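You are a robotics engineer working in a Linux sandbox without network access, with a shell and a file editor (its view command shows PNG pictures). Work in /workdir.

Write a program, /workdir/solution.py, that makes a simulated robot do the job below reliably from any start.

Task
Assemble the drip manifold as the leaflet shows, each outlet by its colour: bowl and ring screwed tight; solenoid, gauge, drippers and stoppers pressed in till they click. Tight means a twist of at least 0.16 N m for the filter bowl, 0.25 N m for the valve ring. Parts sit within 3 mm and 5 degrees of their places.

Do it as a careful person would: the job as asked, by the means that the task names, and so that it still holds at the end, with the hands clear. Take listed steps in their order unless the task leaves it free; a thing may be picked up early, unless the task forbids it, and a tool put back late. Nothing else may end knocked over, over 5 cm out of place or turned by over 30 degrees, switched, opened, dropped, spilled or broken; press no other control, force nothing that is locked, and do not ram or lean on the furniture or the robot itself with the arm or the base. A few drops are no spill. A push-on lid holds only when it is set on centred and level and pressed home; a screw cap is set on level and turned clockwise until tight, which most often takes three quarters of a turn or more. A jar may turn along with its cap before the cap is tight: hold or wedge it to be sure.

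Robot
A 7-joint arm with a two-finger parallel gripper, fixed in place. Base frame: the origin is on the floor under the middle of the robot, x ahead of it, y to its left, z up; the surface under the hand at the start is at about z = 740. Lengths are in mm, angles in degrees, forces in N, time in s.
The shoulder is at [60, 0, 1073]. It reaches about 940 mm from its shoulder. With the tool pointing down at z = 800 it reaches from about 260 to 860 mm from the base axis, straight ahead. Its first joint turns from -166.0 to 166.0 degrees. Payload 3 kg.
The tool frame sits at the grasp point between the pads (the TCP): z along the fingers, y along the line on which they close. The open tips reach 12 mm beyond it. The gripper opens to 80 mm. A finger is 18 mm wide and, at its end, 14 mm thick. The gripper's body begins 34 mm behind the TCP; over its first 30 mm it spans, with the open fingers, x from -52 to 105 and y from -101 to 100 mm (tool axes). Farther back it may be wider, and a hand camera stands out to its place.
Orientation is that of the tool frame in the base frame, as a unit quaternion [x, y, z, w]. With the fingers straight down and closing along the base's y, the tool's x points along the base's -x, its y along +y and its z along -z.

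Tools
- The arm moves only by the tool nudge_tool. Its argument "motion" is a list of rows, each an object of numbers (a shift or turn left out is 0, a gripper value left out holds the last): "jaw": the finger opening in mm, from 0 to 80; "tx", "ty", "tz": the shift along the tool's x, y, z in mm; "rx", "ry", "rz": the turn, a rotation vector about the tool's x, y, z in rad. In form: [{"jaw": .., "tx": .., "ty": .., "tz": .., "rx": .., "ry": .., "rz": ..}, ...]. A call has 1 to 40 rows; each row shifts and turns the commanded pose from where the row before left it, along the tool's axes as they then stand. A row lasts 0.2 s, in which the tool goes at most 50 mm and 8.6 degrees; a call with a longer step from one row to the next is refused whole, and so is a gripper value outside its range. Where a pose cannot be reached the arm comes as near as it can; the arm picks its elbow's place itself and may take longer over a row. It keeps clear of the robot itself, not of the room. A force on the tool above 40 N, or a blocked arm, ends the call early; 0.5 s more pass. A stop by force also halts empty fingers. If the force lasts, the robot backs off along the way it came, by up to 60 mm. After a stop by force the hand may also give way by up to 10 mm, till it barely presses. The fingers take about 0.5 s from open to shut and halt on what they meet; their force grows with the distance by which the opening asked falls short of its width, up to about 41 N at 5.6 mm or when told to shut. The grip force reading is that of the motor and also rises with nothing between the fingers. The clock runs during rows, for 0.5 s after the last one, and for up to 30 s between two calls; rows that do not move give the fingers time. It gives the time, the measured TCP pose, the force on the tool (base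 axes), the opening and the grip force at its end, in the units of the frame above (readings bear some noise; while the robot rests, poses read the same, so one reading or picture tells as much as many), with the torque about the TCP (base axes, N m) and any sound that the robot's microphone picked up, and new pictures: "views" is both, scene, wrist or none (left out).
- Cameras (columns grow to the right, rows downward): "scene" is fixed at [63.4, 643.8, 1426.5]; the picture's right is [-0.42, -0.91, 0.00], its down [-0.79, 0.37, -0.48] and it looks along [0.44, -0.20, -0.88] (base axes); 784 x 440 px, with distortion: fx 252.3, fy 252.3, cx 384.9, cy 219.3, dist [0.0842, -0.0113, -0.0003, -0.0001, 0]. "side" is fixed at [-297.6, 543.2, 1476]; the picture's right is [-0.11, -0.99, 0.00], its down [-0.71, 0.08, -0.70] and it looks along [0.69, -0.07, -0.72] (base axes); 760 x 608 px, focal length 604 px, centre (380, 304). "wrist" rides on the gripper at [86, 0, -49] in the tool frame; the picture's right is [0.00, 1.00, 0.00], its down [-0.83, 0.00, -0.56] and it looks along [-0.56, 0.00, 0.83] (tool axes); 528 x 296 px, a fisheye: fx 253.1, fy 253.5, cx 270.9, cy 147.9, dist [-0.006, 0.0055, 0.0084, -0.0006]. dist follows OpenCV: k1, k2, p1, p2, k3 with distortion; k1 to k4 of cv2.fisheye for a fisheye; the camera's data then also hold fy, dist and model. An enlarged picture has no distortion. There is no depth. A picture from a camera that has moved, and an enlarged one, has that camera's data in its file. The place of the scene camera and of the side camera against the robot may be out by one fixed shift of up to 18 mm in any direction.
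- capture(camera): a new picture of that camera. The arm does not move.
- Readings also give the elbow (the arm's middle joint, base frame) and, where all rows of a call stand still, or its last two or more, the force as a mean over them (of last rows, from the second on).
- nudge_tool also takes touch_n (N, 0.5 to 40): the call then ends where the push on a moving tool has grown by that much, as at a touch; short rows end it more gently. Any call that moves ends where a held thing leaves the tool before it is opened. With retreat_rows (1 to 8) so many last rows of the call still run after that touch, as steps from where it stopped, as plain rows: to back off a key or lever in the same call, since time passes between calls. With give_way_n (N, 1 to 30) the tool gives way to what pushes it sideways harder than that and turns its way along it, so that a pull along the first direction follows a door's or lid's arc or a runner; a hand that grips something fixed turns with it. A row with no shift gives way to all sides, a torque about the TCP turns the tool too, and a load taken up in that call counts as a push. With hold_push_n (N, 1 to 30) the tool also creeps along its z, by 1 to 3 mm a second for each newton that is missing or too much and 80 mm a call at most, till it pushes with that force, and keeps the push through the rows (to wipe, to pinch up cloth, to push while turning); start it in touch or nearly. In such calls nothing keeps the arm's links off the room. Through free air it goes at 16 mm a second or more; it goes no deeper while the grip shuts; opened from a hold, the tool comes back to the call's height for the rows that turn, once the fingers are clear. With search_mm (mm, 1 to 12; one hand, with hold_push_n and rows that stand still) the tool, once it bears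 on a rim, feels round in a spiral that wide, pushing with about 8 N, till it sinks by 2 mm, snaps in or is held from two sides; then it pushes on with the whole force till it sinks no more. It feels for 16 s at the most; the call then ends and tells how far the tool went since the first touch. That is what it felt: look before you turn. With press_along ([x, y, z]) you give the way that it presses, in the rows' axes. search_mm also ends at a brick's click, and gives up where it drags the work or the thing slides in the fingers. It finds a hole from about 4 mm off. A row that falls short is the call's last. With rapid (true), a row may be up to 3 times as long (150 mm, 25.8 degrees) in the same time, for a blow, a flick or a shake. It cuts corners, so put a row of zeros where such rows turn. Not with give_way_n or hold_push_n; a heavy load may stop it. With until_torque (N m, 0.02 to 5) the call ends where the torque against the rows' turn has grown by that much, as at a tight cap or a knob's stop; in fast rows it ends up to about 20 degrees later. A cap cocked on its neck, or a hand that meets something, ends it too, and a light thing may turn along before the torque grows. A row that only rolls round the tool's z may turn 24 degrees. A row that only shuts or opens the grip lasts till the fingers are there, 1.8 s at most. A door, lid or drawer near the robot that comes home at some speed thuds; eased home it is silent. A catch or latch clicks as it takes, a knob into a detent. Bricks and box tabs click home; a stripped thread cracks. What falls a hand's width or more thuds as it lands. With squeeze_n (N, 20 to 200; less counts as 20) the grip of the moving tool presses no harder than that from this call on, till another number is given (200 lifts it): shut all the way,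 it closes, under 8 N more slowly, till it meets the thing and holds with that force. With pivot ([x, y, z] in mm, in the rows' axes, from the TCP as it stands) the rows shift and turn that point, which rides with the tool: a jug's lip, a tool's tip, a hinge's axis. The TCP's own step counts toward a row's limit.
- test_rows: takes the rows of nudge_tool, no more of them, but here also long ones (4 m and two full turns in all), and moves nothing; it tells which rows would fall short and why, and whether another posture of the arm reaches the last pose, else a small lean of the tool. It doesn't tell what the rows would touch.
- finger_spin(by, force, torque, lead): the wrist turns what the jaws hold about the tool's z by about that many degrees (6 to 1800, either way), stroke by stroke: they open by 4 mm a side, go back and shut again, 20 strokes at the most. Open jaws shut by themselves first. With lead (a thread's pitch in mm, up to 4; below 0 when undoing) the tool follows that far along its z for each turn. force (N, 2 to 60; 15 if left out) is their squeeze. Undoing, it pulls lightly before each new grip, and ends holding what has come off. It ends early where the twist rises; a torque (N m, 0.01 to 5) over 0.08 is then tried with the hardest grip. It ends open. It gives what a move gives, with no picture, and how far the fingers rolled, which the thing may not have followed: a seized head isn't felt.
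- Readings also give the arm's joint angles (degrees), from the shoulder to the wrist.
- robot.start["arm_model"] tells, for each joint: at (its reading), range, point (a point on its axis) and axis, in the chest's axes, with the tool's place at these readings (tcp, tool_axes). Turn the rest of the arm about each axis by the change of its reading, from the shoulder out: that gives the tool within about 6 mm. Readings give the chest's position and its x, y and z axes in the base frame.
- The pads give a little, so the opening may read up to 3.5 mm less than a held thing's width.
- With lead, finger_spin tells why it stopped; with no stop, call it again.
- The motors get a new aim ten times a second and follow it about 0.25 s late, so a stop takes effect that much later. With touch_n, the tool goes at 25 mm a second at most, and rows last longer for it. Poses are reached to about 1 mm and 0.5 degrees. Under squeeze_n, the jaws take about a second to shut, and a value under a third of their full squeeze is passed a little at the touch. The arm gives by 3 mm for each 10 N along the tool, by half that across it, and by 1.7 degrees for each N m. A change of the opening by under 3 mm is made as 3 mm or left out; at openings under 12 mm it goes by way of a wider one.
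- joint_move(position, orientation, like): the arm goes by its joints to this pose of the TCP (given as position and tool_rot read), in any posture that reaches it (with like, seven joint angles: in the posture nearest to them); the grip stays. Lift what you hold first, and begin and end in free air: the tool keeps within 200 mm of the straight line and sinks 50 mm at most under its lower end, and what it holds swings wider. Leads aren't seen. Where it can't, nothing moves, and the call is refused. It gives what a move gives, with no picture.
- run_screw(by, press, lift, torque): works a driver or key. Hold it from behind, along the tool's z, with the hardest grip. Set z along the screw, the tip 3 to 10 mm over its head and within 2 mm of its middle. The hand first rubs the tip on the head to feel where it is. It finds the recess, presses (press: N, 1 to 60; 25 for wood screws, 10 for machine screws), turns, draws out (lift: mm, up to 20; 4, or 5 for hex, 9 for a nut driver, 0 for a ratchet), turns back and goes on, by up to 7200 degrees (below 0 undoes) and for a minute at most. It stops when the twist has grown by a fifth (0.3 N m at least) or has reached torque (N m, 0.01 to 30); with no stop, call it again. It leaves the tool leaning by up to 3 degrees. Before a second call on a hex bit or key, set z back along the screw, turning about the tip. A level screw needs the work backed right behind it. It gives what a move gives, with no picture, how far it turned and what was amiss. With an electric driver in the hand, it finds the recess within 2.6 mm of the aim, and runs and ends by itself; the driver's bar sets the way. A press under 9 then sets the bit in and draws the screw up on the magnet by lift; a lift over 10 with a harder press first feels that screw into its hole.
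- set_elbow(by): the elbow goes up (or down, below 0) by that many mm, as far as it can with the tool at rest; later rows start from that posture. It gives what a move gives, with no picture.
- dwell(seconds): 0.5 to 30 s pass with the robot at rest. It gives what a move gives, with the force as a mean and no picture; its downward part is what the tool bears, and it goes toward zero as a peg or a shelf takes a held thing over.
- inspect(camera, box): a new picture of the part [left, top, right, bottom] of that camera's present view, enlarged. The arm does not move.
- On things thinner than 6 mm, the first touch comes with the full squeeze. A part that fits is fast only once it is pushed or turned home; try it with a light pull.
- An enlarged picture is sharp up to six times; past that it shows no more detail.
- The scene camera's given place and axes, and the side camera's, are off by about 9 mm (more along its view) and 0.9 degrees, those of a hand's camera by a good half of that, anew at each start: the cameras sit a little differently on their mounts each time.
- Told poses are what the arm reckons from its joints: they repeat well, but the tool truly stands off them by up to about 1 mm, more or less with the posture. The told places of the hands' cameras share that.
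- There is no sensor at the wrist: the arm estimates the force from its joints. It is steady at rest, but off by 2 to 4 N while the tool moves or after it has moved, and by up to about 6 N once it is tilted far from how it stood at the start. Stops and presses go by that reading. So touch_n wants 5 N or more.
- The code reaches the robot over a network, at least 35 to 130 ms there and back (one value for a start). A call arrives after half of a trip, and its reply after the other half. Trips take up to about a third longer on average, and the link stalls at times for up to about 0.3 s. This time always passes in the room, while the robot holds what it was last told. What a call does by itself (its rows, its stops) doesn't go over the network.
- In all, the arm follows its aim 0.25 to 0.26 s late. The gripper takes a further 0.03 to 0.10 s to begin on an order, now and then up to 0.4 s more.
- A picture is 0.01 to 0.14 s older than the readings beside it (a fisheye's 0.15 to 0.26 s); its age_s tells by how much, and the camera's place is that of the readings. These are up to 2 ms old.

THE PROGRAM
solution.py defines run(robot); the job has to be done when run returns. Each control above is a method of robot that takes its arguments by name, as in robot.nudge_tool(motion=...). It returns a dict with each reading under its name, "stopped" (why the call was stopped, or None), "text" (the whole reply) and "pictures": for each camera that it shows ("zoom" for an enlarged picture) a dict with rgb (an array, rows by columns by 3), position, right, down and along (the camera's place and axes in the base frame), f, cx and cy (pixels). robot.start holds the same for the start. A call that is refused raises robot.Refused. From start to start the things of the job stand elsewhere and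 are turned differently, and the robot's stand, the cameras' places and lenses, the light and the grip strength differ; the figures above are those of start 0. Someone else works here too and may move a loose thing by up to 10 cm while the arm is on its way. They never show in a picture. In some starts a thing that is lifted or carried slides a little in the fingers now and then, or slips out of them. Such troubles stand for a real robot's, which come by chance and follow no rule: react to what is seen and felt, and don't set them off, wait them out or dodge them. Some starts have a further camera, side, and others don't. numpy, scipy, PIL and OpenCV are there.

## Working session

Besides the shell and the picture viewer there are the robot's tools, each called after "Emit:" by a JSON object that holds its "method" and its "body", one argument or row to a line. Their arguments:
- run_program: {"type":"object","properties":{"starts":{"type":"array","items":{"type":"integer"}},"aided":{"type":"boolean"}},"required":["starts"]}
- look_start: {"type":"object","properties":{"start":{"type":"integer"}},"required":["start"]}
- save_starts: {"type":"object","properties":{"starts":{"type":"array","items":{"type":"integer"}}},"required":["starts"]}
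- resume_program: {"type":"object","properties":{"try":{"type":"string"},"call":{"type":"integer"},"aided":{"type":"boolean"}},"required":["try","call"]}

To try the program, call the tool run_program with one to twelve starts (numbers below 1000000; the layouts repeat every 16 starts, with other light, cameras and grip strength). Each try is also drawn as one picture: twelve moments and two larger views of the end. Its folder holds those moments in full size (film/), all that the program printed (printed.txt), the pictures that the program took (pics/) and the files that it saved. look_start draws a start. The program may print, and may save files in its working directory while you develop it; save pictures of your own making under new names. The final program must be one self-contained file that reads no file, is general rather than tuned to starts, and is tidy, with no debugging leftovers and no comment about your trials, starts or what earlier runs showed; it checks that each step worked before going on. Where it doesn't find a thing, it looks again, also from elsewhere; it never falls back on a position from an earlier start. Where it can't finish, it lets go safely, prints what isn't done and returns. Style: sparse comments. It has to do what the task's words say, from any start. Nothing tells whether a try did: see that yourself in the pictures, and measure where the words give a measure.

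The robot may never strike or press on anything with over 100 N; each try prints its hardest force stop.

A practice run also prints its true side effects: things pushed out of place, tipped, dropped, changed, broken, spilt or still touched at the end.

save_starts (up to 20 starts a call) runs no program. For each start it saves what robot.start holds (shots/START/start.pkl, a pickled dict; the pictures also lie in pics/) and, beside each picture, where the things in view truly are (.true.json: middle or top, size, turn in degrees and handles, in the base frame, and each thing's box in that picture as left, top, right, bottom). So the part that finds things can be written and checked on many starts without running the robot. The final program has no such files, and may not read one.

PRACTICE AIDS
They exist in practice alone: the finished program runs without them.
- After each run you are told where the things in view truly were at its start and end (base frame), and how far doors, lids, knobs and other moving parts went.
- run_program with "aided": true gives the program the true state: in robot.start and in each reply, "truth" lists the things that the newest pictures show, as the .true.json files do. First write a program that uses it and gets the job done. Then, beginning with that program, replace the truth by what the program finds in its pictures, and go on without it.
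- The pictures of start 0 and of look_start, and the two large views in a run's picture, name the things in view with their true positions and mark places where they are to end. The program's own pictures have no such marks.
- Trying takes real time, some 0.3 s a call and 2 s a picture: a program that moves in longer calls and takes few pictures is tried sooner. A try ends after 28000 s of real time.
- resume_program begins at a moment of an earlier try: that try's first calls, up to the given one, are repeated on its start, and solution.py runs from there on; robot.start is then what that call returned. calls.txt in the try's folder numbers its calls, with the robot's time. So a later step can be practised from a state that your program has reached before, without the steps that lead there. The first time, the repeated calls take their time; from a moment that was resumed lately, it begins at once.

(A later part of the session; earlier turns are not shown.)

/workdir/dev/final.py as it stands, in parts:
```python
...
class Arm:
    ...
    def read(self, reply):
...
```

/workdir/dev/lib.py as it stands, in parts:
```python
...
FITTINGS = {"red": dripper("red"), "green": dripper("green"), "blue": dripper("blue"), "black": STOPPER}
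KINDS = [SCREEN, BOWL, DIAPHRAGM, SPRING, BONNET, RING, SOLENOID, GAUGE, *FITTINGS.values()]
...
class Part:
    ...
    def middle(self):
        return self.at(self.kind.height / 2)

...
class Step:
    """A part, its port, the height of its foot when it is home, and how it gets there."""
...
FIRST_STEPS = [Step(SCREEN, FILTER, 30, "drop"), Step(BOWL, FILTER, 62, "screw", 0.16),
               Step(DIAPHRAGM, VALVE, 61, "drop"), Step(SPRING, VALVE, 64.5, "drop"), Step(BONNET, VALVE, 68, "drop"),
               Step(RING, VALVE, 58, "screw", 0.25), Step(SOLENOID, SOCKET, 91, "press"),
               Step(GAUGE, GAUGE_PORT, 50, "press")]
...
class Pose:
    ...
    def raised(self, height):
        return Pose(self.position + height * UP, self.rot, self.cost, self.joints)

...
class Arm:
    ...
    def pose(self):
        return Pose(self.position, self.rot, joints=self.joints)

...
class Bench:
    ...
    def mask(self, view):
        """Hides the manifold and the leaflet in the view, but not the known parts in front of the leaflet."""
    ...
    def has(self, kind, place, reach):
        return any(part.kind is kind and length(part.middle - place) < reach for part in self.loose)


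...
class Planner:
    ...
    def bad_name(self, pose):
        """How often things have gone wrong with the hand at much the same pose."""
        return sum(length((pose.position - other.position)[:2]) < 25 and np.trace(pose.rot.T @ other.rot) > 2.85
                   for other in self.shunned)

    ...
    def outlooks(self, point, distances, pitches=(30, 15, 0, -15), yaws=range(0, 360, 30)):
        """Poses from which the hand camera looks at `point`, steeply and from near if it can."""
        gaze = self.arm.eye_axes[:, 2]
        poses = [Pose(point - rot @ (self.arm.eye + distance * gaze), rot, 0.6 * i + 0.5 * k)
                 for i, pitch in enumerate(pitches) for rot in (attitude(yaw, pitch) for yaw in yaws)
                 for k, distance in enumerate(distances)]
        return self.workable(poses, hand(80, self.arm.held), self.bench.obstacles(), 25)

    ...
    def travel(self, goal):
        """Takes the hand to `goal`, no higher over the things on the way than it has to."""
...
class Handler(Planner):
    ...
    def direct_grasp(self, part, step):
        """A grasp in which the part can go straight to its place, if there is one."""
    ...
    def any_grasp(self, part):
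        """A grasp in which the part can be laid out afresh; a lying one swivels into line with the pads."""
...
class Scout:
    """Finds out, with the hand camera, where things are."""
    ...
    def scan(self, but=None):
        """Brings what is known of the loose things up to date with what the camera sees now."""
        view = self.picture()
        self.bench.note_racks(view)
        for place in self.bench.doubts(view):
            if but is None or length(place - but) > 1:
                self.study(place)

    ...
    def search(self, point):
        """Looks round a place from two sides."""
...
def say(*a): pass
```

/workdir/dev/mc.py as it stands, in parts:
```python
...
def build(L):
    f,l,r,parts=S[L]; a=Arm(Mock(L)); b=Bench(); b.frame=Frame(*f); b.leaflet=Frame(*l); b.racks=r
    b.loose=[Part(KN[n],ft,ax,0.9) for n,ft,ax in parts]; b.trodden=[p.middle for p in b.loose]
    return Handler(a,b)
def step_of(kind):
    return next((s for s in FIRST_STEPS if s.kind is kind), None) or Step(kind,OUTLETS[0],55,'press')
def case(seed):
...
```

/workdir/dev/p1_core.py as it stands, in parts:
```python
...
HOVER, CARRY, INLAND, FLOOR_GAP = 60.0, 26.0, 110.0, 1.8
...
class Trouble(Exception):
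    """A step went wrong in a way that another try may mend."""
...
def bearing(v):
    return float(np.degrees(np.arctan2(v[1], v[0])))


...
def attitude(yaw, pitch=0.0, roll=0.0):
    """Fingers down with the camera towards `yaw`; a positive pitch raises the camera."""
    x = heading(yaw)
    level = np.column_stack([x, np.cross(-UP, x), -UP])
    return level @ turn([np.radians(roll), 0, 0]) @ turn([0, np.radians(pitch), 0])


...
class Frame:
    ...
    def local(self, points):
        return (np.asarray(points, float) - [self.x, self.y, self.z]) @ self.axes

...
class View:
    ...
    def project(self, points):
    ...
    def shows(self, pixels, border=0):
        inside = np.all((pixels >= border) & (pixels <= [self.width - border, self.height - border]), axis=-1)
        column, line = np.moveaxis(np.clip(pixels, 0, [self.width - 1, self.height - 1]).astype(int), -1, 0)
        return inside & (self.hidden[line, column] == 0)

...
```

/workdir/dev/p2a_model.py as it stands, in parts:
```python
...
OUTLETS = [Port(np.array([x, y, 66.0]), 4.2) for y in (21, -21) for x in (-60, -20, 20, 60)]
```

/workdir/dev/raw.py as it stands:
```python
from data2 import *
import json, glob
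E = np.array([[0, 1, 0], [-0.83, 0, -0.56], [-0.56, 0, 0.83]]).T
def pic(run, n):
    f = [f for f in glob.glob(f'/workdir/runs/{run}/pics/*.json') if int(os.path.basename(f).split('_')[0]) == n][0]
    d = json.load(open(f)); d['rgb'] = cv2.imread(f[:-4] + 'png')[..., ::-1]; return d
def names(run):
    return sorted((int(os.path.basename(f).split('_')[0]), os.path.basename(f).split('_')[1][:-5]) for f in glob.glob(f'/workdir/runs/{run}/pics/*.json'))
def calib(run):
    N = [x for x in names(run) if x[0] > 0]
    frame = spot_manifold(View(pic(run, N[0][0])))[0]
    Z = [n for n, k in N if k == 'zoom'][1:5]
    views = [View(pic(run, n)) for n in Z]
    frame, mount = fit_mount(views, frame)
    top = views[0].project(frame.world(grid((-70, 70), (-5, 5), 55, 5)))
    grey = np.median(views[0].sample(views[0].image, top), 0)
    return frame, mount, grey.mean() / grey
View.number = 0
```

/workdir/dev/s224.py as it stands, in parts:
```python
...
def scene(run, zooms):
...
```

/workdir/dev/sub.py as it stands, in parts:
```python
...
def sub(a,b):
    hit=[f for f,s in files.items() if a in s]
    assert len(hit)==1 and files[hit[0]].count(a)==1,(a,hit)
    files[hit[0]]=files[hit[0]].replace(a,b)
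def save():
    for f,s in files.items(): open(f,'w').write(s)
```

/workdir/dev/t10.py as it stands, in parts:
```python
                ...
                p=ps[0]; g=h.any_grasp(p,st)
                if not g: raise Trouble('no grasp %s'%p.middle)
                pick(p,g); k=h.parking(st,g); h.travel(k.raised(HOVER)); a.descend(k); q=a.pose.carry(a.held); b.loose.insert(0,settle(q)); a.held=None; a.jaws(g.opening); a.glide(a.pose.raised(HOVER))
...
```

View /workdir/m0.png

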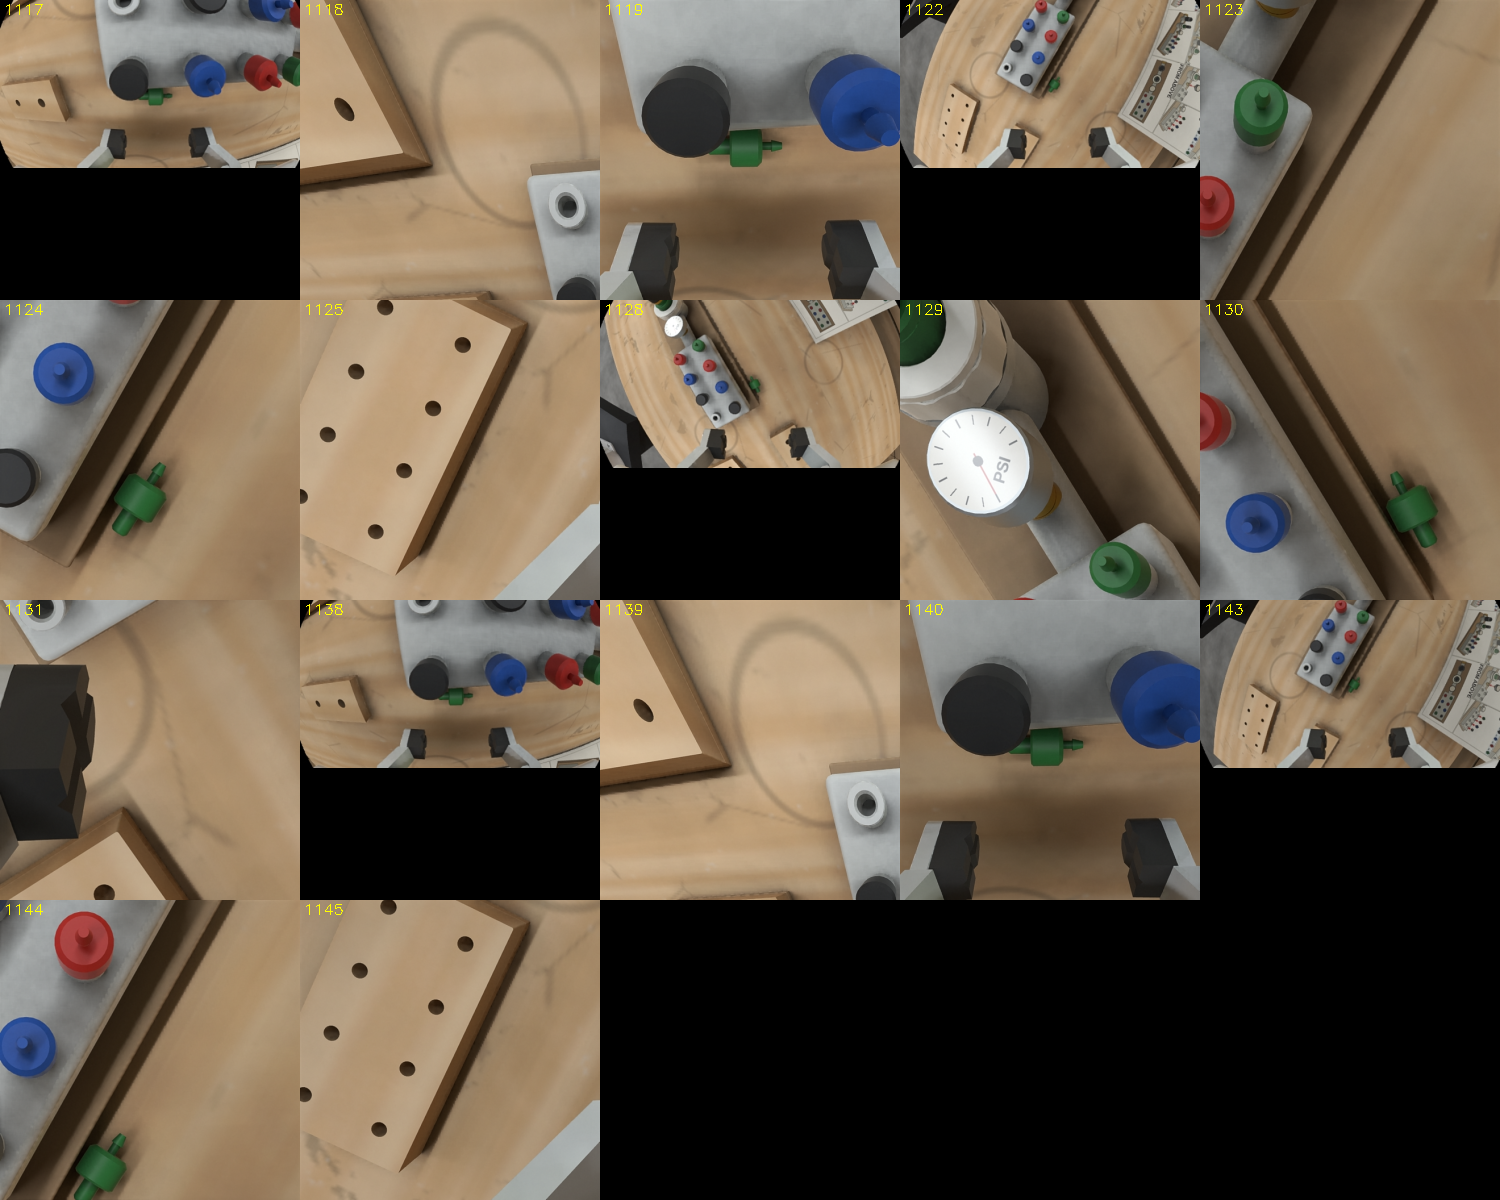

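```bash
cd /workdir/dev; sed -n 112,245p final.py; sed -n 1040,1160p final.py; cat sub.py mk.sh
```

```text
        return Frame(x, y, self.yaw + yaw, z)


class View:
    """A picture with its camera; `mount` corrects the camera's told place and axes."""

    def __init__(self, picture, mount=None, gain=1.0):
        self.picture = picture
        self.image = np.asarray(picture["rgb"], np.float32) * np.float32(gain)
        self.height, self.width = self.image.shape[:2]
        self.focal = np.array([picture["f"], picture.get("fy", picture["f"])], float)
        self.centre = np.array([picture["cx"], picture["cy"]], float)
        self.model = picture.get("model")
        self.dist = np.array(picture.get("dist", np.zeros(5)), float)
        self.hidden = np.zeros((self.height, self.width), np.uint8)
        self.remount(np.zeros(6) if mount is None else mount)

    def remount(self, mount):
        axes = np.column_stack([self.picture[k] for k in ("right", "down", "along")])
        self.eye = np.asarray(self.picture["position"], float) + axes @ mount[:3]
        self.axes = axes @ turn(np.radians(mount[3:]))
        return self

    def project(self, points):
        c = (np.asarray(points, float) - self.eye) @ self.axes
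        k = self.dist
        if self.model == "fisheye":
            r = np.hypot(c[..., 0], c[..., 1]) + 1e-9
            t = np.arctan2(r, c[..., 2])
            scale = t * np.polyval([k[3], k[2], k[1], k[0], 1], t * t) / r
        else:
            scale = 1 / np.maximum(c[..., 2], 1e-3)
        return c[..., :2] * scale[..., None] * self.focal + self.centre

    def rays(self, pixels):
        n = (np.atleast_2d(pixels) - self.centre) / self.focal
        if self.model == "fisheye":
            n = cv2.fisheye.undistortPoints(n[:, None], np.eye(3), self.dist)[:, 0]
        return unit(np.column_stack([n, np.ones(len(n))]) @ self.axes.T)

    def on_level(self, pixels, z):
        d = self.rays(pixels)
        return self.eye + d * ((z - self.eye[2]) / np.minimum(d[:, 2], -1e-3))[:, None]

    def shows(self, pixels, border=0):
        inside = np.all((pixels >= border) & (pixels <= [self.width - border, self.height - border]), axis=-1)
        column, line = np.moveaxis(np.clip(pixels, 0, [self.width - 1, self.height - 1]).astype(int), -1, 0)
        return inside & (self.hidden[line, column] == 0)

    def scale(self, point):
        """Pixels to a millimetre at that point."""
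        stretch = 1 if self.model == "fisheye" else max(0.2, unit(point - self.eye) @ self.axes[:, 2]) ** -1.5
        return stretch * self.focal[0] / length(point - self.eye)

    def sight(self, point):
        """How well the view shows a thing there: less from afar, and less at a slant."""
        return 250 / length(point - self.eye) * unit(self.eye - point)[2] ** 2

    @cached_property
    def colours(self):
        """How much each pixel of the white-balanced view looks like each colour of the parts."""
        image = blur(self.image, 0.6) + 3
        light = image.mean(2)
        red, blue = np.log(image[..., 0] / image[..., 1]), np.log(image[..., 2] / image[..., 1])
        wood = ((np.abs(red - 0.19) < 0.09) & (np.abs(blue + 0.25) < 0.11) & (light > 45)).astype(np.float32)
        shade = np.ones_like(light)
        for _ in range(2):
            wood *= shade > 0.68
            small = cv2.resize(np.dstack([wood * light, wood]), None, fx=0.125, fy=0.125, interpolation=cv2.INTER_AREA)
            sums = blur(small, 5) + 0.05 * small.mean((0, 1)) + [1e-2, 1e-4]
            shade = light / cv2.resize(sums[..., 0] / sums[..., 1], light.shape[::-1])
        maps = {"red": ramp(red, 0.38, 0.62) * ramp(blue, -0.7, -0.45),
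                "green": ramp(red, 0.05, -0.25) * ramp(blue, -0.05, -0.2),
                "blue": ramp(blue, 0.0, 0.3) * ramp(blue - red, 0.1, 0.4),
                "yellow": (ramp(blue, -0.48, -0.75) * ramp(red, 0.75, 0.55) * ramp(red, -0.1, 0.05)
                           * ramp(shade, 0.12, 0.2))}
        dull = 1 - np.maximum.reduce(list(maps.values()))
        cool = ramp(red - blue, 0.34, 0.2)
        maps["black"] = dull * ramp(shade - 0.22 * cool, 0.52, 0.4)
        maps["grey"] = dull * cool * ramp(shade, 0.35, 0.52)
        maps["white"] = dull * cool * ramp(shade, 0.6, 0.9)
        matter = np.maximum.reduce(list(maps.values()))
        steel = np.maximum(maps["grey"], maps["black"] * cool)
        return maps | {"matter": matter, "steel": steel, "hole": 1 - maps["white"], "wood": wood, "shade": shade}

    def hide(self, pieces, pose):
        """Marks the pixels that these convex pieces of the hand cover."""
        for piece in pieces:
            padded = piece + 1.2 * np.sign(piece - piece.mean(0))
            fill(self.hidden, self.project(pose.position + padded @ pose.rot.T), 1)

    def cover(self, part, margin):
        """Marks the pixels that a part covers."""
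        pixels = self.project(part.rings(part.kind.profile + [margin, 0], 20))
        for i in range(len(pixels) - 1):
            fill(self.hidden, pixels[i:i + 2], 1)

    def warp(self, image, places):
        """What `image` shows at a grid of places."""
        pixels = self.project(places).astype(np.float32)
        return cv2.remap(image.astype(np.float32), pixels - 0.5, None, cv2.INTER_LINEAR)

    def sample(self, image, pixels):
        at = [pixels[..., 1] - 0.5, pixels[..., 0] - 0.5]
        if image.ndim == 2:
            return map_coordinates(image, at, order=1, mode="nearest")
        return np.stack([map_coordinates(image[..., c], at, order=1, mode="nearest") for c in range(3)], -1)


def ramp(value, low, high):
    return np.clip((value - low) / (high - low), 0, 1)


def fill(canvas, pixels, value):
    hull = cv2.convexHull(np.round((np.clip(pixels.reshape(-1, 2), -4e3, 4e3) - 0.5) * 8).astype(np.int32))
    cv2.fillConvexPoly(canvas, hull, value, cv2.LINE_8, 3)


def blur(image, sigma):
    return cv2.GaussianBlur(image, (0, 0), sigma)


def peak(profiles, offsets):
    """Place and height of each row's maximum, and whether it lies inside the row."""
    rows = np.arange(len(profiles))
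    k = profiles.argmax(1)
    inner = (k > 0) & (k < len(offsets) - 1)
    k = np.clip(k, 1, len(offsets) - 2)
    a, b, c = (profiles[rows, k + d] for d in (-1, 0, 1))
    fine = np.clip(0.5 * (a - c) / np.minimum(a - 2 * b + c, -1e-9), -1, 1)
    return offsets[k] + fine * (offsets[1] - offsets[0]), b, inner


# ---------------------------------------------------------------- the manifold

@dataclass
class Pose:
    position: np.ndarray
    rot: np.ndarray
    cost: float = 0.0
    joints: np.ndarray = None

    def raised(self, height):
        return Pose(self.position + height * UP, self.rot, self.cost, self.joints)

    def carry(self, part):
        """From the tool frame to the base frame."""
        return part.moved(self.position, self.rot)

    def relative(self, part):
        return part.moved(-self.position, self.rot.T, self.position)


def row(shift=(0, 0, 0), spin=(0, 0, 0)):
    return dict(zip(("tx", "ty", "tz", "rx", "ry", "rz"), map(float, (*shift, *spin))))


class Arm:
    def __init__(self, robot):
        self.robot = robot
        self.kinematics = Kinematics(robot.start)
        self.mount, self.gain = np.zeros(6), np.ones(3)
        self.held = None
        self.clicks = 0
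        self.read(robot.start)
        self.lens = dict(robot.start["pictures"]["wrist"])
        camera = View(self.lens)
        self.eye, self.eye_axes = (camera.eye - self.position) @ self.rot, self.rot.T @ camera.axes

    def read(self, reply):
        self.reply = reply
        self.position = np.array(reply["position"], float)
        self.rot = Rotation.from_quat(reply["tool_rot"]).as_matrix()
        self.joints = np.radians(reply["joint angles"])
        self.force = np.array(reply.get("mean force", reply["contact_force"]), float)
        self.opening = reply["gripper_width"]
        self.clicks += bool(reply.get("heard")) and any(word in str(reply["heard"]) for word in ("snap", "click"))
        return reply["stopped"]

    @property
    def pose(self):
        return Pose(self.position, self.rot, joints=self.joints)

    def call(self, control, **arguments):
        try:
            return self.read(getattr(self.robot, control)(**arguments))
        except self.robot.Refused as refusal:
            raise Refusal(f"the robot refused a move: {refusal}") from None

    def nudge(self, rows, **options):
        """Runs the rows and tells why they were stopped, if they were."""
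        for first in range(0, len(rows), 40):
            stopped = self.call("nudge_tool", motion=rows[first:first + 40], **options)
            if stopped:
                return stopped
        return None

    def line(self, pose, step=40.0, rest=0, **options):
        shift, spin = pose.position - self.position, turn_vector(self.rot.T @ pose.rot)
        count = int(max(length(shift) / step, np.degrees(length(spin)) / 7.5)) + 1
        rows = [row(shift @ self.rot @ turn(spin * i / count) / count, spin / count) for i in range(count)]
        return self.nudge(rows + [row()] * rest, **options)

    def glide(self, pose, step=40.0, rest=0, **options):
        stopped = self.line(pose, step, rest, **options)
        if stopped or length(self.position - pose.position) > 8:
            raise Trouble(f"the hand didn't get there: {stopped}")

    def descend(self, pose):
        """Comes straight down in shrinking steps, each of which corrects the one before."""
        for height, step in ((18, 35), (6, 12), (0, 6)):
            if self.position[2] > pose.position[2] + height + 1:
                self.glide(pose.raised(height), step, touch_n=16)
        for _ in range(2):
            if length(self.position - pose.position) > 0.6:
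                self.glide(pose)

    def swing(self, pose):
        stopped = self.call("joint_move", position=pose.position.tolist(), like=np.degrees(pose.joints).tolist(),
                            orientation=Rotation.from_matrix(pose.rot).as_quat().tolist())
        if stopped or length(self.position - pose.position) > 8:
            raise Trouble(f"the arm didn't get there: {stopped}")

    def weigh(self, shift=np.zeros(3)):
        """Makes a small step and gives the force at rest after it."""
        stopped = self.nudge([row(shift @ self.rot), row(), row()])
        if stopped:
            raise Trouble(f"a small step was stopped: {stopped}")
        return self.force

    def jaws(self, opening, **options):
        self.nudge([{"jaw": float(np.clip(opening, 0, 80))}], **options)

    def camera(self, pose):
        """The hand camera as it would stand at that pose, with no fresh picture."""
        right, down, along = (pose.rot @ self.eye_axes).T
        place = {"position": pose.position + pose.rot @ self.eye, "right": right, "down": down, "along": along}
        return View(self.lens | place, self.mount)

    def picture(self, point=None, size=None):
        """A view from the hand: all of it, or `size` mm round `point`."""
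        if point is None:
            picture = self.robot.capture(camera="wrist")["pictures"]["wrist"]
        else:
            camera = self.camera(self.pose)
            limit = np.array([camera.width, camera.height])
            half = np.clip(size / 2 * camera.scale(point), 44, camera.height / 2 - 2)
            middle = np.clip(camera.project(point), half + 1, limit - half - 1)
            box = np.round([*(middle - half), *(middle + half)]).astype(int).tolist()
            picture = self.robot.inspect(camera="wrist", box=box)["pictures"]["zoom"]
        view = View(picture, self.mount, self.gain)
        view.hide(fingers(self.opening), self.pose)
        return view


files={f:open(f).read() for f in "p1_core.py p2a_model.py p2b_parts.py p3_arm.py p4a_manifold.py p4b_parts.py p4c_bench.py p4d_track.py p5_arm.py p6_plan.py p6b_grasp.py p7_look.py p8_job.py dbg.py".split()}
def sub(a,b):
    hit=[f for f,s in files.items() if a in s]
    assert len(hit)==1 and files[hit[0]].count(a)==1,(a,hit)
    files[hit[0]]=files[hit[0]].replace(a,b)
def save():
    for f,s in files.items(): open(f,'w').write(s)
cd /workdir/dev
P="p1_core.py p2a_model.py p2b_parts.py p3_arm.py p4a_manifold.py p4b_parts.py p4c_bench.py p4d_track.py p5_arm.py p6_plan.py p6b_grasp.py p7_look.py p8_job.py"
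cat $P > lib.py; printf '\ndef say(*a): pass\n' >> lib.py
cat $P | grep -v '# DBG$' > final.py
cat $P dbg.py > debug.py
```

```bash
cd /workdir/dev; export OMP_NUM_THREADS=1 OPENBLAS_NUM_THREADS=1; mkdir -p old6; cp p*.py final.py dbg.py old6/; grep -n "def pick" -A26 p8_job.py; grep -n "def study" -B3 -A4 p7_look.py; grep -n "^HOVER\|^CARRY\|^INLAND\|^FLOOR_GAP" p*.py
```

```text
55:    def pick(self, part, grasp):
56-        arm, bench = self.arm, self.bench
57-        say(' pick', part.kind.name, bench.frame.local(part.middle), 'tilt %.0f pitch %.0f cost %.1f' % (part.tilt, np.degrees(np.arcsin(grasp.pose.rot[2, 0])), grasp.pose.cost), 't', arm.reply['time'])  # DBG
58-        arm.jaws(grasp.opening)
59-        self.planner.travel(grasp.pose.raised(HOVER))
60-        self.scout.scan(but=part.middle)
61-        noted = self.scout.study(part.middle)
62-        seen = noted and noted.facing(part.axis)
63-        if not (seen and seen.kind is part.kind and length(seen.middle - part.middle) < 8
64-                and angle_between(seen.axis, part.axis) < 15):
65-            if not bench.has(part.kind, part.middle, 130):
66-                self.scout.search(part.middle)
67-            raise Trouble(f"the {part.kind.name} isn't where it was")
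68-        spin = turn(np.radians(wrap(bearing(seen.axis) - bearing(part.axis))) * UP * (15 < part.tilt < 165))
69-        pose = Pose(seen.middle + spin @ (grasp.pose.position - part.middle), spin @ grasp.pose.rot)
70-        solid = hand(grasp.opening)
71-        pose.position[2] += max(0, seen.lowest + FLOOR_GAP - solid.lowest(pose.position, pose.rot))
72-        if solid.gap(pose.position, pose.rot, near(bench.obstacles(noted), pose.position)) < grasp.margin - 1.5:
73-            raise Trouble(f"something is in the way of the {part.kind.name}")
74-        say('  seen', seen.middle - part.middle, '%.1f' % angle_between(seen.axis, part.axis))  # DBG
75-        self.grip(seen, replace(grasp, pose=pose))
76-        bench.loose.remove(noted)
77-
78-    def pull_out(self, part, grasp):
79-        """Takes a part that seems to lean on something, so that it can be put down flat."""
80-        say(' PULL OUT', part.kind.name, self.bench.frame.local(part.middle), 'tilt %.0f score %.2f' % (part.tilt, part.score))  # DBG
81-        self.arm.jaws(grasp.opening)
116-                    return
117-        raise Trouble("the manifold's ports can't be made out")
118-
119:    def study(self, place):
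120-        return self.bench.learn(self.picture(place, 125), place)
121-
122-    def scan(self, but=None):
123-        """Brings what is known of the loose things up to date with what the camera sees now."""
p1_core.py:16:HOVER, CARRY, INLAND, FLOOR_GAP = 60.0, 26.0, 110.0, 1.8
```

```bash
cd /workdir/dev; export OMP_NUM_THREADS=1 OPENBLAS_NUM_THREADS=1; cat > ed7.py <<'EOF'
from sub import *
sub('''    def study(self, place):
''','''    def in_view(self, part, pose):
        """The share of a loose part that the manifold and the leaflet don't hide from that pose."""
        camera = self.bench.mask(self.arm.camera(pose))
        return camera.shows(camera.project(part.skin), 4).mean()

    def vantage(self, part, hover):
        """The pose from which to measure a part: `hover`, unless the part is hard to make out from there."""
        if self.in_view(part, hover) > 0.8 and self.planner.bad_name(hover) < 2:
            return hover
        poses = self.planner.outlooks(part.middle, (200, 240))[:16]
        return min(poses, key=lambda pose: pose.cost - 40 * self.in_view(part, pose), default=hover)

    def study(self, place):
''')
sub('''        self.planner.travel(grasp.pose.raised(HOVER))
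        self.scout.scan(but=part.middle)
''','''        hover = grasp.pose.raised(HOVER)
        vantage = self.scout.vantage(part, hover)
        self.planner.travel(vantage)
        self.scout.scan(but=part.middle)
''')
sub('''            if not bench.has(part.kind, part.middle, 130):
                self.scout.search(part.middle)
            raise Trouble(f"the {part.kind.name} isn't where it was")
''','''            if not bench.has(part.kind, part.middle, 130):
                self.planner.shunned.append(vantage)
                self.scout.search(part.middle)
            raise Trouble(f"the {part.kind.name} isn't where it was")
''')
sub('''        say('  seen', seen.middle''','''        if vantage is not hover:
            self.planner.travel(replace(pose, joints=hover.joints).raised(HOVER))
        say('  seen', seen.middle''')
save()
EOF
python3 ed7.py; sh mk.sh; cat > s256.py <<'EOF'
from s224 import *
h=scene('033_start256',[(1124,(512,431,750))]); b=h.bench
cols='green red blue black red blue black'.split()
print([ (p.kind.name,p.middle.round(),round(p.tilt),round(p.score,2)) for p in b.loose])
print([o.top for o in OUTLETS])
b.fitted=[s.home for s in FIRST_STEPS]+[Step(FITTINGS[c],o,55,'press').home for c,o in zip(cols,OUTLETS)]
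sc=Scout(h.arm,b,h); p=b.loose[0]
import time
for k in range(5):
    g=h.any_grasp(p); hov=g.pose.raised(HOVER); t=time.time(); v=sc.vantage(p,hov)
    print('grasp yaw %.0f pitch %.0f cost %.1f'%(bearing(g.pose.rot[:,0]),np.degrees(np.arcsin(g.pose.rot[2,0])),g.pose.cost),'hover sees %.2f'%sc.in_view(p,hov),'vantage',v.position.round(),'yaw %.0f pitch %.0f'%(bearing(v.rot[:,0]),np.degrees(np.arcsin(v.rot[2,0]))),'%.2f'%sc.in_view(p,v),'%.2f s'%(time.time()-t))
    h.shunned+= [hov,v]
EOF
python3 s256.py; head -5 data.py
```

```text
[('green dripper', array([510., 430., 750.]), 90, np.float64(0.85))]
[array([-60.,  21.,  66.]), array([-20.,  21.,  66.]), array([20., 21., 66.]), array([60., 21., 66.]), array([-60., -21.,  66.]), array([-20., -21.,  66.]), array([ 20., -21.,  66.]), array([ 60., -21.,  66.])]
grasp yaw -139 pitch 20 cost 9.8 hover sees 0.90 vantage [515. 435. 816.] yaw -139 pitch 20 0.90 0.02 s
grasp yaw 41 pitch -20 cost 10.2 hover sees 1.00 vantage [515. 435. 816.] yaw 41 pitch -20 1.00 0.01 s
grasp yaw -139 pitch 20 cost 15.8 hover sees 0.90 vantage [546. 431. 863.] yaw 180 pitch 30 1.00 0.53 s
grasp yaw 41 pitch -20 cost 16.2 hover sees 1.00 vantage [542. 413. 863.] yaw 150 pitch 30 1.00 0.54 s
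grasp yaw -139 pitch 20 cost 18.8 hover sees 0.90 vantage [541. 449. 863.] yaw -150 pitch 30 1.00 0.55 s
from lib import *
import pickle,json,glob,time,os
from mont import mont
np.set_printoptions(precision=2, suppress=True, linewidth=200)
NAMES = {'filter screen': SCREEN, 'filter bowl': BOWL, 'valve diaphragm': DIAPHRAGM, 'diaphragm spring': SPRING, 'valve bonnet': BONNET,
```

```bash
cd /workdir/dev; export OMP_NUM_THREADS=1 OPENBLAS_NUM_THREADS=1; cat >> s256.py <<'EOF'
for pitch in (0,10,20):
    print(pitch, sc.in_view(p,Pose(np.array([514,434,817.]),attitude(-139,pitch))))
EOF
python3 s256.py | tail -3; cat > mv.py <<'EOF'
from mc import *
mode=sys.argv[1]
for seed in range(int(sys.argv[2]),int(sys.argv[3])):
    if mode=='plain':
        h=build(seed); b=h.bench; sc=Scout(h.arm,b,h)
        parts=sorted(b.loose,key=lambda p:min(KINDS.index(p.kind),8)); out=[]
        for i,p in enumerate(parts):
            b.loose=parts[i:]; b.fitted=[s.home for s in FIRST_STEPS[:i]]
            g=h.direct_grasp(p,step_of(p.kind)) or h.any_grasp(p)
            out.append(round(float(sc.in_view(p,g.pose.raised(HOVER))),2) if g else None)
        print(seed,out,flush=True)
    else:
        h,p=case(seed); b=h.bench; sc=Scout(h.arm,b,h)
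        g=h.direct_grasp(p,step_of(p.kind)) or h.any_grasp(p)
        if not g: print(seed,p.kind.name,'no grasp',b.frame.local(p.middle)[:2].round(),flush=True); continue
        hov=g.pose.raised(HOVER); s=sc.in_view(p,hov)
        if s<0.95: print(seed,p.kind.name,round(p.tilt),b.frame.local(p.middle)[:2].round(),'%.2f -> %.2f'%(s,sc.in_view(p,sc.vantage(p,hov))),flush=True)
EOF
nproc; (python3 mv.py plain 0 16 > o1.txt &  python3 mv.py moved 0 150 > o2.txt & python3 mv.py moved 150 300 > o3.txt; wait); cat o1.txt o2.txt o3.txt
```

```text
0 0.0
10 0.24324324324324326
20 0.8702702702702703
1
0 [1.0, 1.0, 1.0, 1.0, 1.0, 1.0, 1.0, 1.0, 1.0, 1.0, 1.0, 1.0, 1.0, 1.0, 1.0, 1.0]
1 [1.0, 1.0, 1.0, 1.0, 1.0, 1.0, 1.0, 1.0, 1.0, 1.0, 1.0, 1.0, 1.0, 1.0, 1.0, 1.0]
2 [1.0, 0.96, 1.0, 1.0, 1.0, 1.0, 1.0, 1.0, 1.0, 1.0, 1.0, 1.0, 1.0, 1.0, 1.0, 1.0]
3 [1.0, 1.0, 1.0, 1.0, 1.0, 1.0, 1.0, 1.0, 1.0, 1.0, 1.0, 1.0, 1.0, 1.0, 1.0, 1.0]
4 [1.0, 1.0, 1.0, 1.0, 1.0, 1.0, 1.0, 1.0, 1.0, 1.0, 1.0, 1.0, 1.0, 1.0, 1.0, 1.0]
5 [1.0, 1.0, 1.0, 1.0, 1.0, 1.0, 1.0, 1.0, 1.0, 1.0, 1.0, 1.0, 1.0, 1.0, 1.0, 1.0]
6 [1.0, 1.0, 1.0, 1.0, 1.0, 1.0, 1.0, 1.0, 1.0, 1.0, 1.0, 1.0, 1.0, 1.0, 1.0, 1.0]
7 [1.0, 1.0, 1.0, 1.0, 1.0, 1.0, 1.0, 1.0, 1.0, 1.0, 1.0, 1.0, 1.0, 1.0, 1.0, 1.0]
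8 [1.0, 1.0, 1.0, 1.0, 1.0, 1.0, 1.0, 1.0, 1.0, 1.0, 1.0, 1.0, 1.0, 1.0, 1.0, 1.0]
9 [1.0, 1.0, 1.0, 1.0, 1.0, 1.0, 1.0, 1.0, 1.0, 1.0, 1.0, 1.0, 1.0, 1.0, 1.0, 1.0]
10 [1.0, 1.0, 1.0, 1.0, 1.0, 1.0, 1.0, 1.0, 1.0, 1.0, 1.0, 1.0, 1.0, 1.0, 1.0, 1.0]
11 [1.0, 1.0, 1.0, 1.0, 1.0, 1.0, 1.0, 1.0, 1.0, 1.0, 1.0, 1.0, None, 1.0, 1.0, 1.0]
12 [1.0, 1.0, 1.0, 1.0, 1.0, 1.0, 1.0, 1.0, 1.0, 1.0, 1.0, 1.0, 1.0, 1.0, 1.0, 1.0]
13 [0.9, 1.0, 1.0, 1.0, 1.0, 1.0, 1.0, 1.0, 1.0, 1.0, 1.0, 1.0, 1.0, 1.0, 1.0, 1.0]
14 [1.0, 1.0, 1.0, 1.0, 1.0, 1.0, 1.0, 1.0, 1.0, 1.0, 1.0, 1.0, 1.0, 1.0, 1.0, 1.0]
15 [1.0, 1.0, 1.0, 1.0, 1.0, 1.0, 1.0, 1.0, 1.0, 1.0, 1.0, 1.0, 1.0, 1.0, 1.0, 1.0]
18 blue dripper no grasp [336. 216.]
113 bonnet no grasp [-549.  239.]
132 filter screen no grasp [-585.  261.]
287 diaphragm no grasp [-461.  231.]
```

```bash
cd /workdir/dev; sh mk.sh; awk 'length>120' final.py; python3 -c "import ast;ast.parse(open('final.py').read())"; diff old6/final.py final.py; cp final.py ../solution.py
```

```text
1741a1742,1753
>     def in_view(self, part, pose):
>         """The share of a loose part that the manifold and the leaflet don't hide from that pose."""
>         camera = self.bench.mask(self.arm.camera(pose))
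>         return camera.shows(camera.project(part.skin), 4).mean()
> 
>     def vantage(self, part, hover):
>         """The pose from which to measure a part: `hover`, unless the part is hard to make out from there."""
>         if self.in_view(part, hover) > 0.8 and self.planner.bad_name(hover) < 2:
>             return hover
>         poses = self.planner.outlooks(part.middle, (200, 240))[:16]
>         return min(poses, key=lambda pose: pose.cost - 40 * self.in_view(part, pose), default=hover)
> 
1839c1851,1853
<         self.planner.travel(grasp.pose.raised(HOVER))
---
>         hover = grasp.pose.raised(HOVER)
>         vantage = self.scout.vantage(part, hover)
>         self.planner.travel(vantage)
1845a1860
>                 self.planner.shunned.append(vantage)
1853a1869,1870
>         if vantage is not hover:
>             self.planner.travel(replace(pose, joints=hover.joints).raised(HOVER))
```

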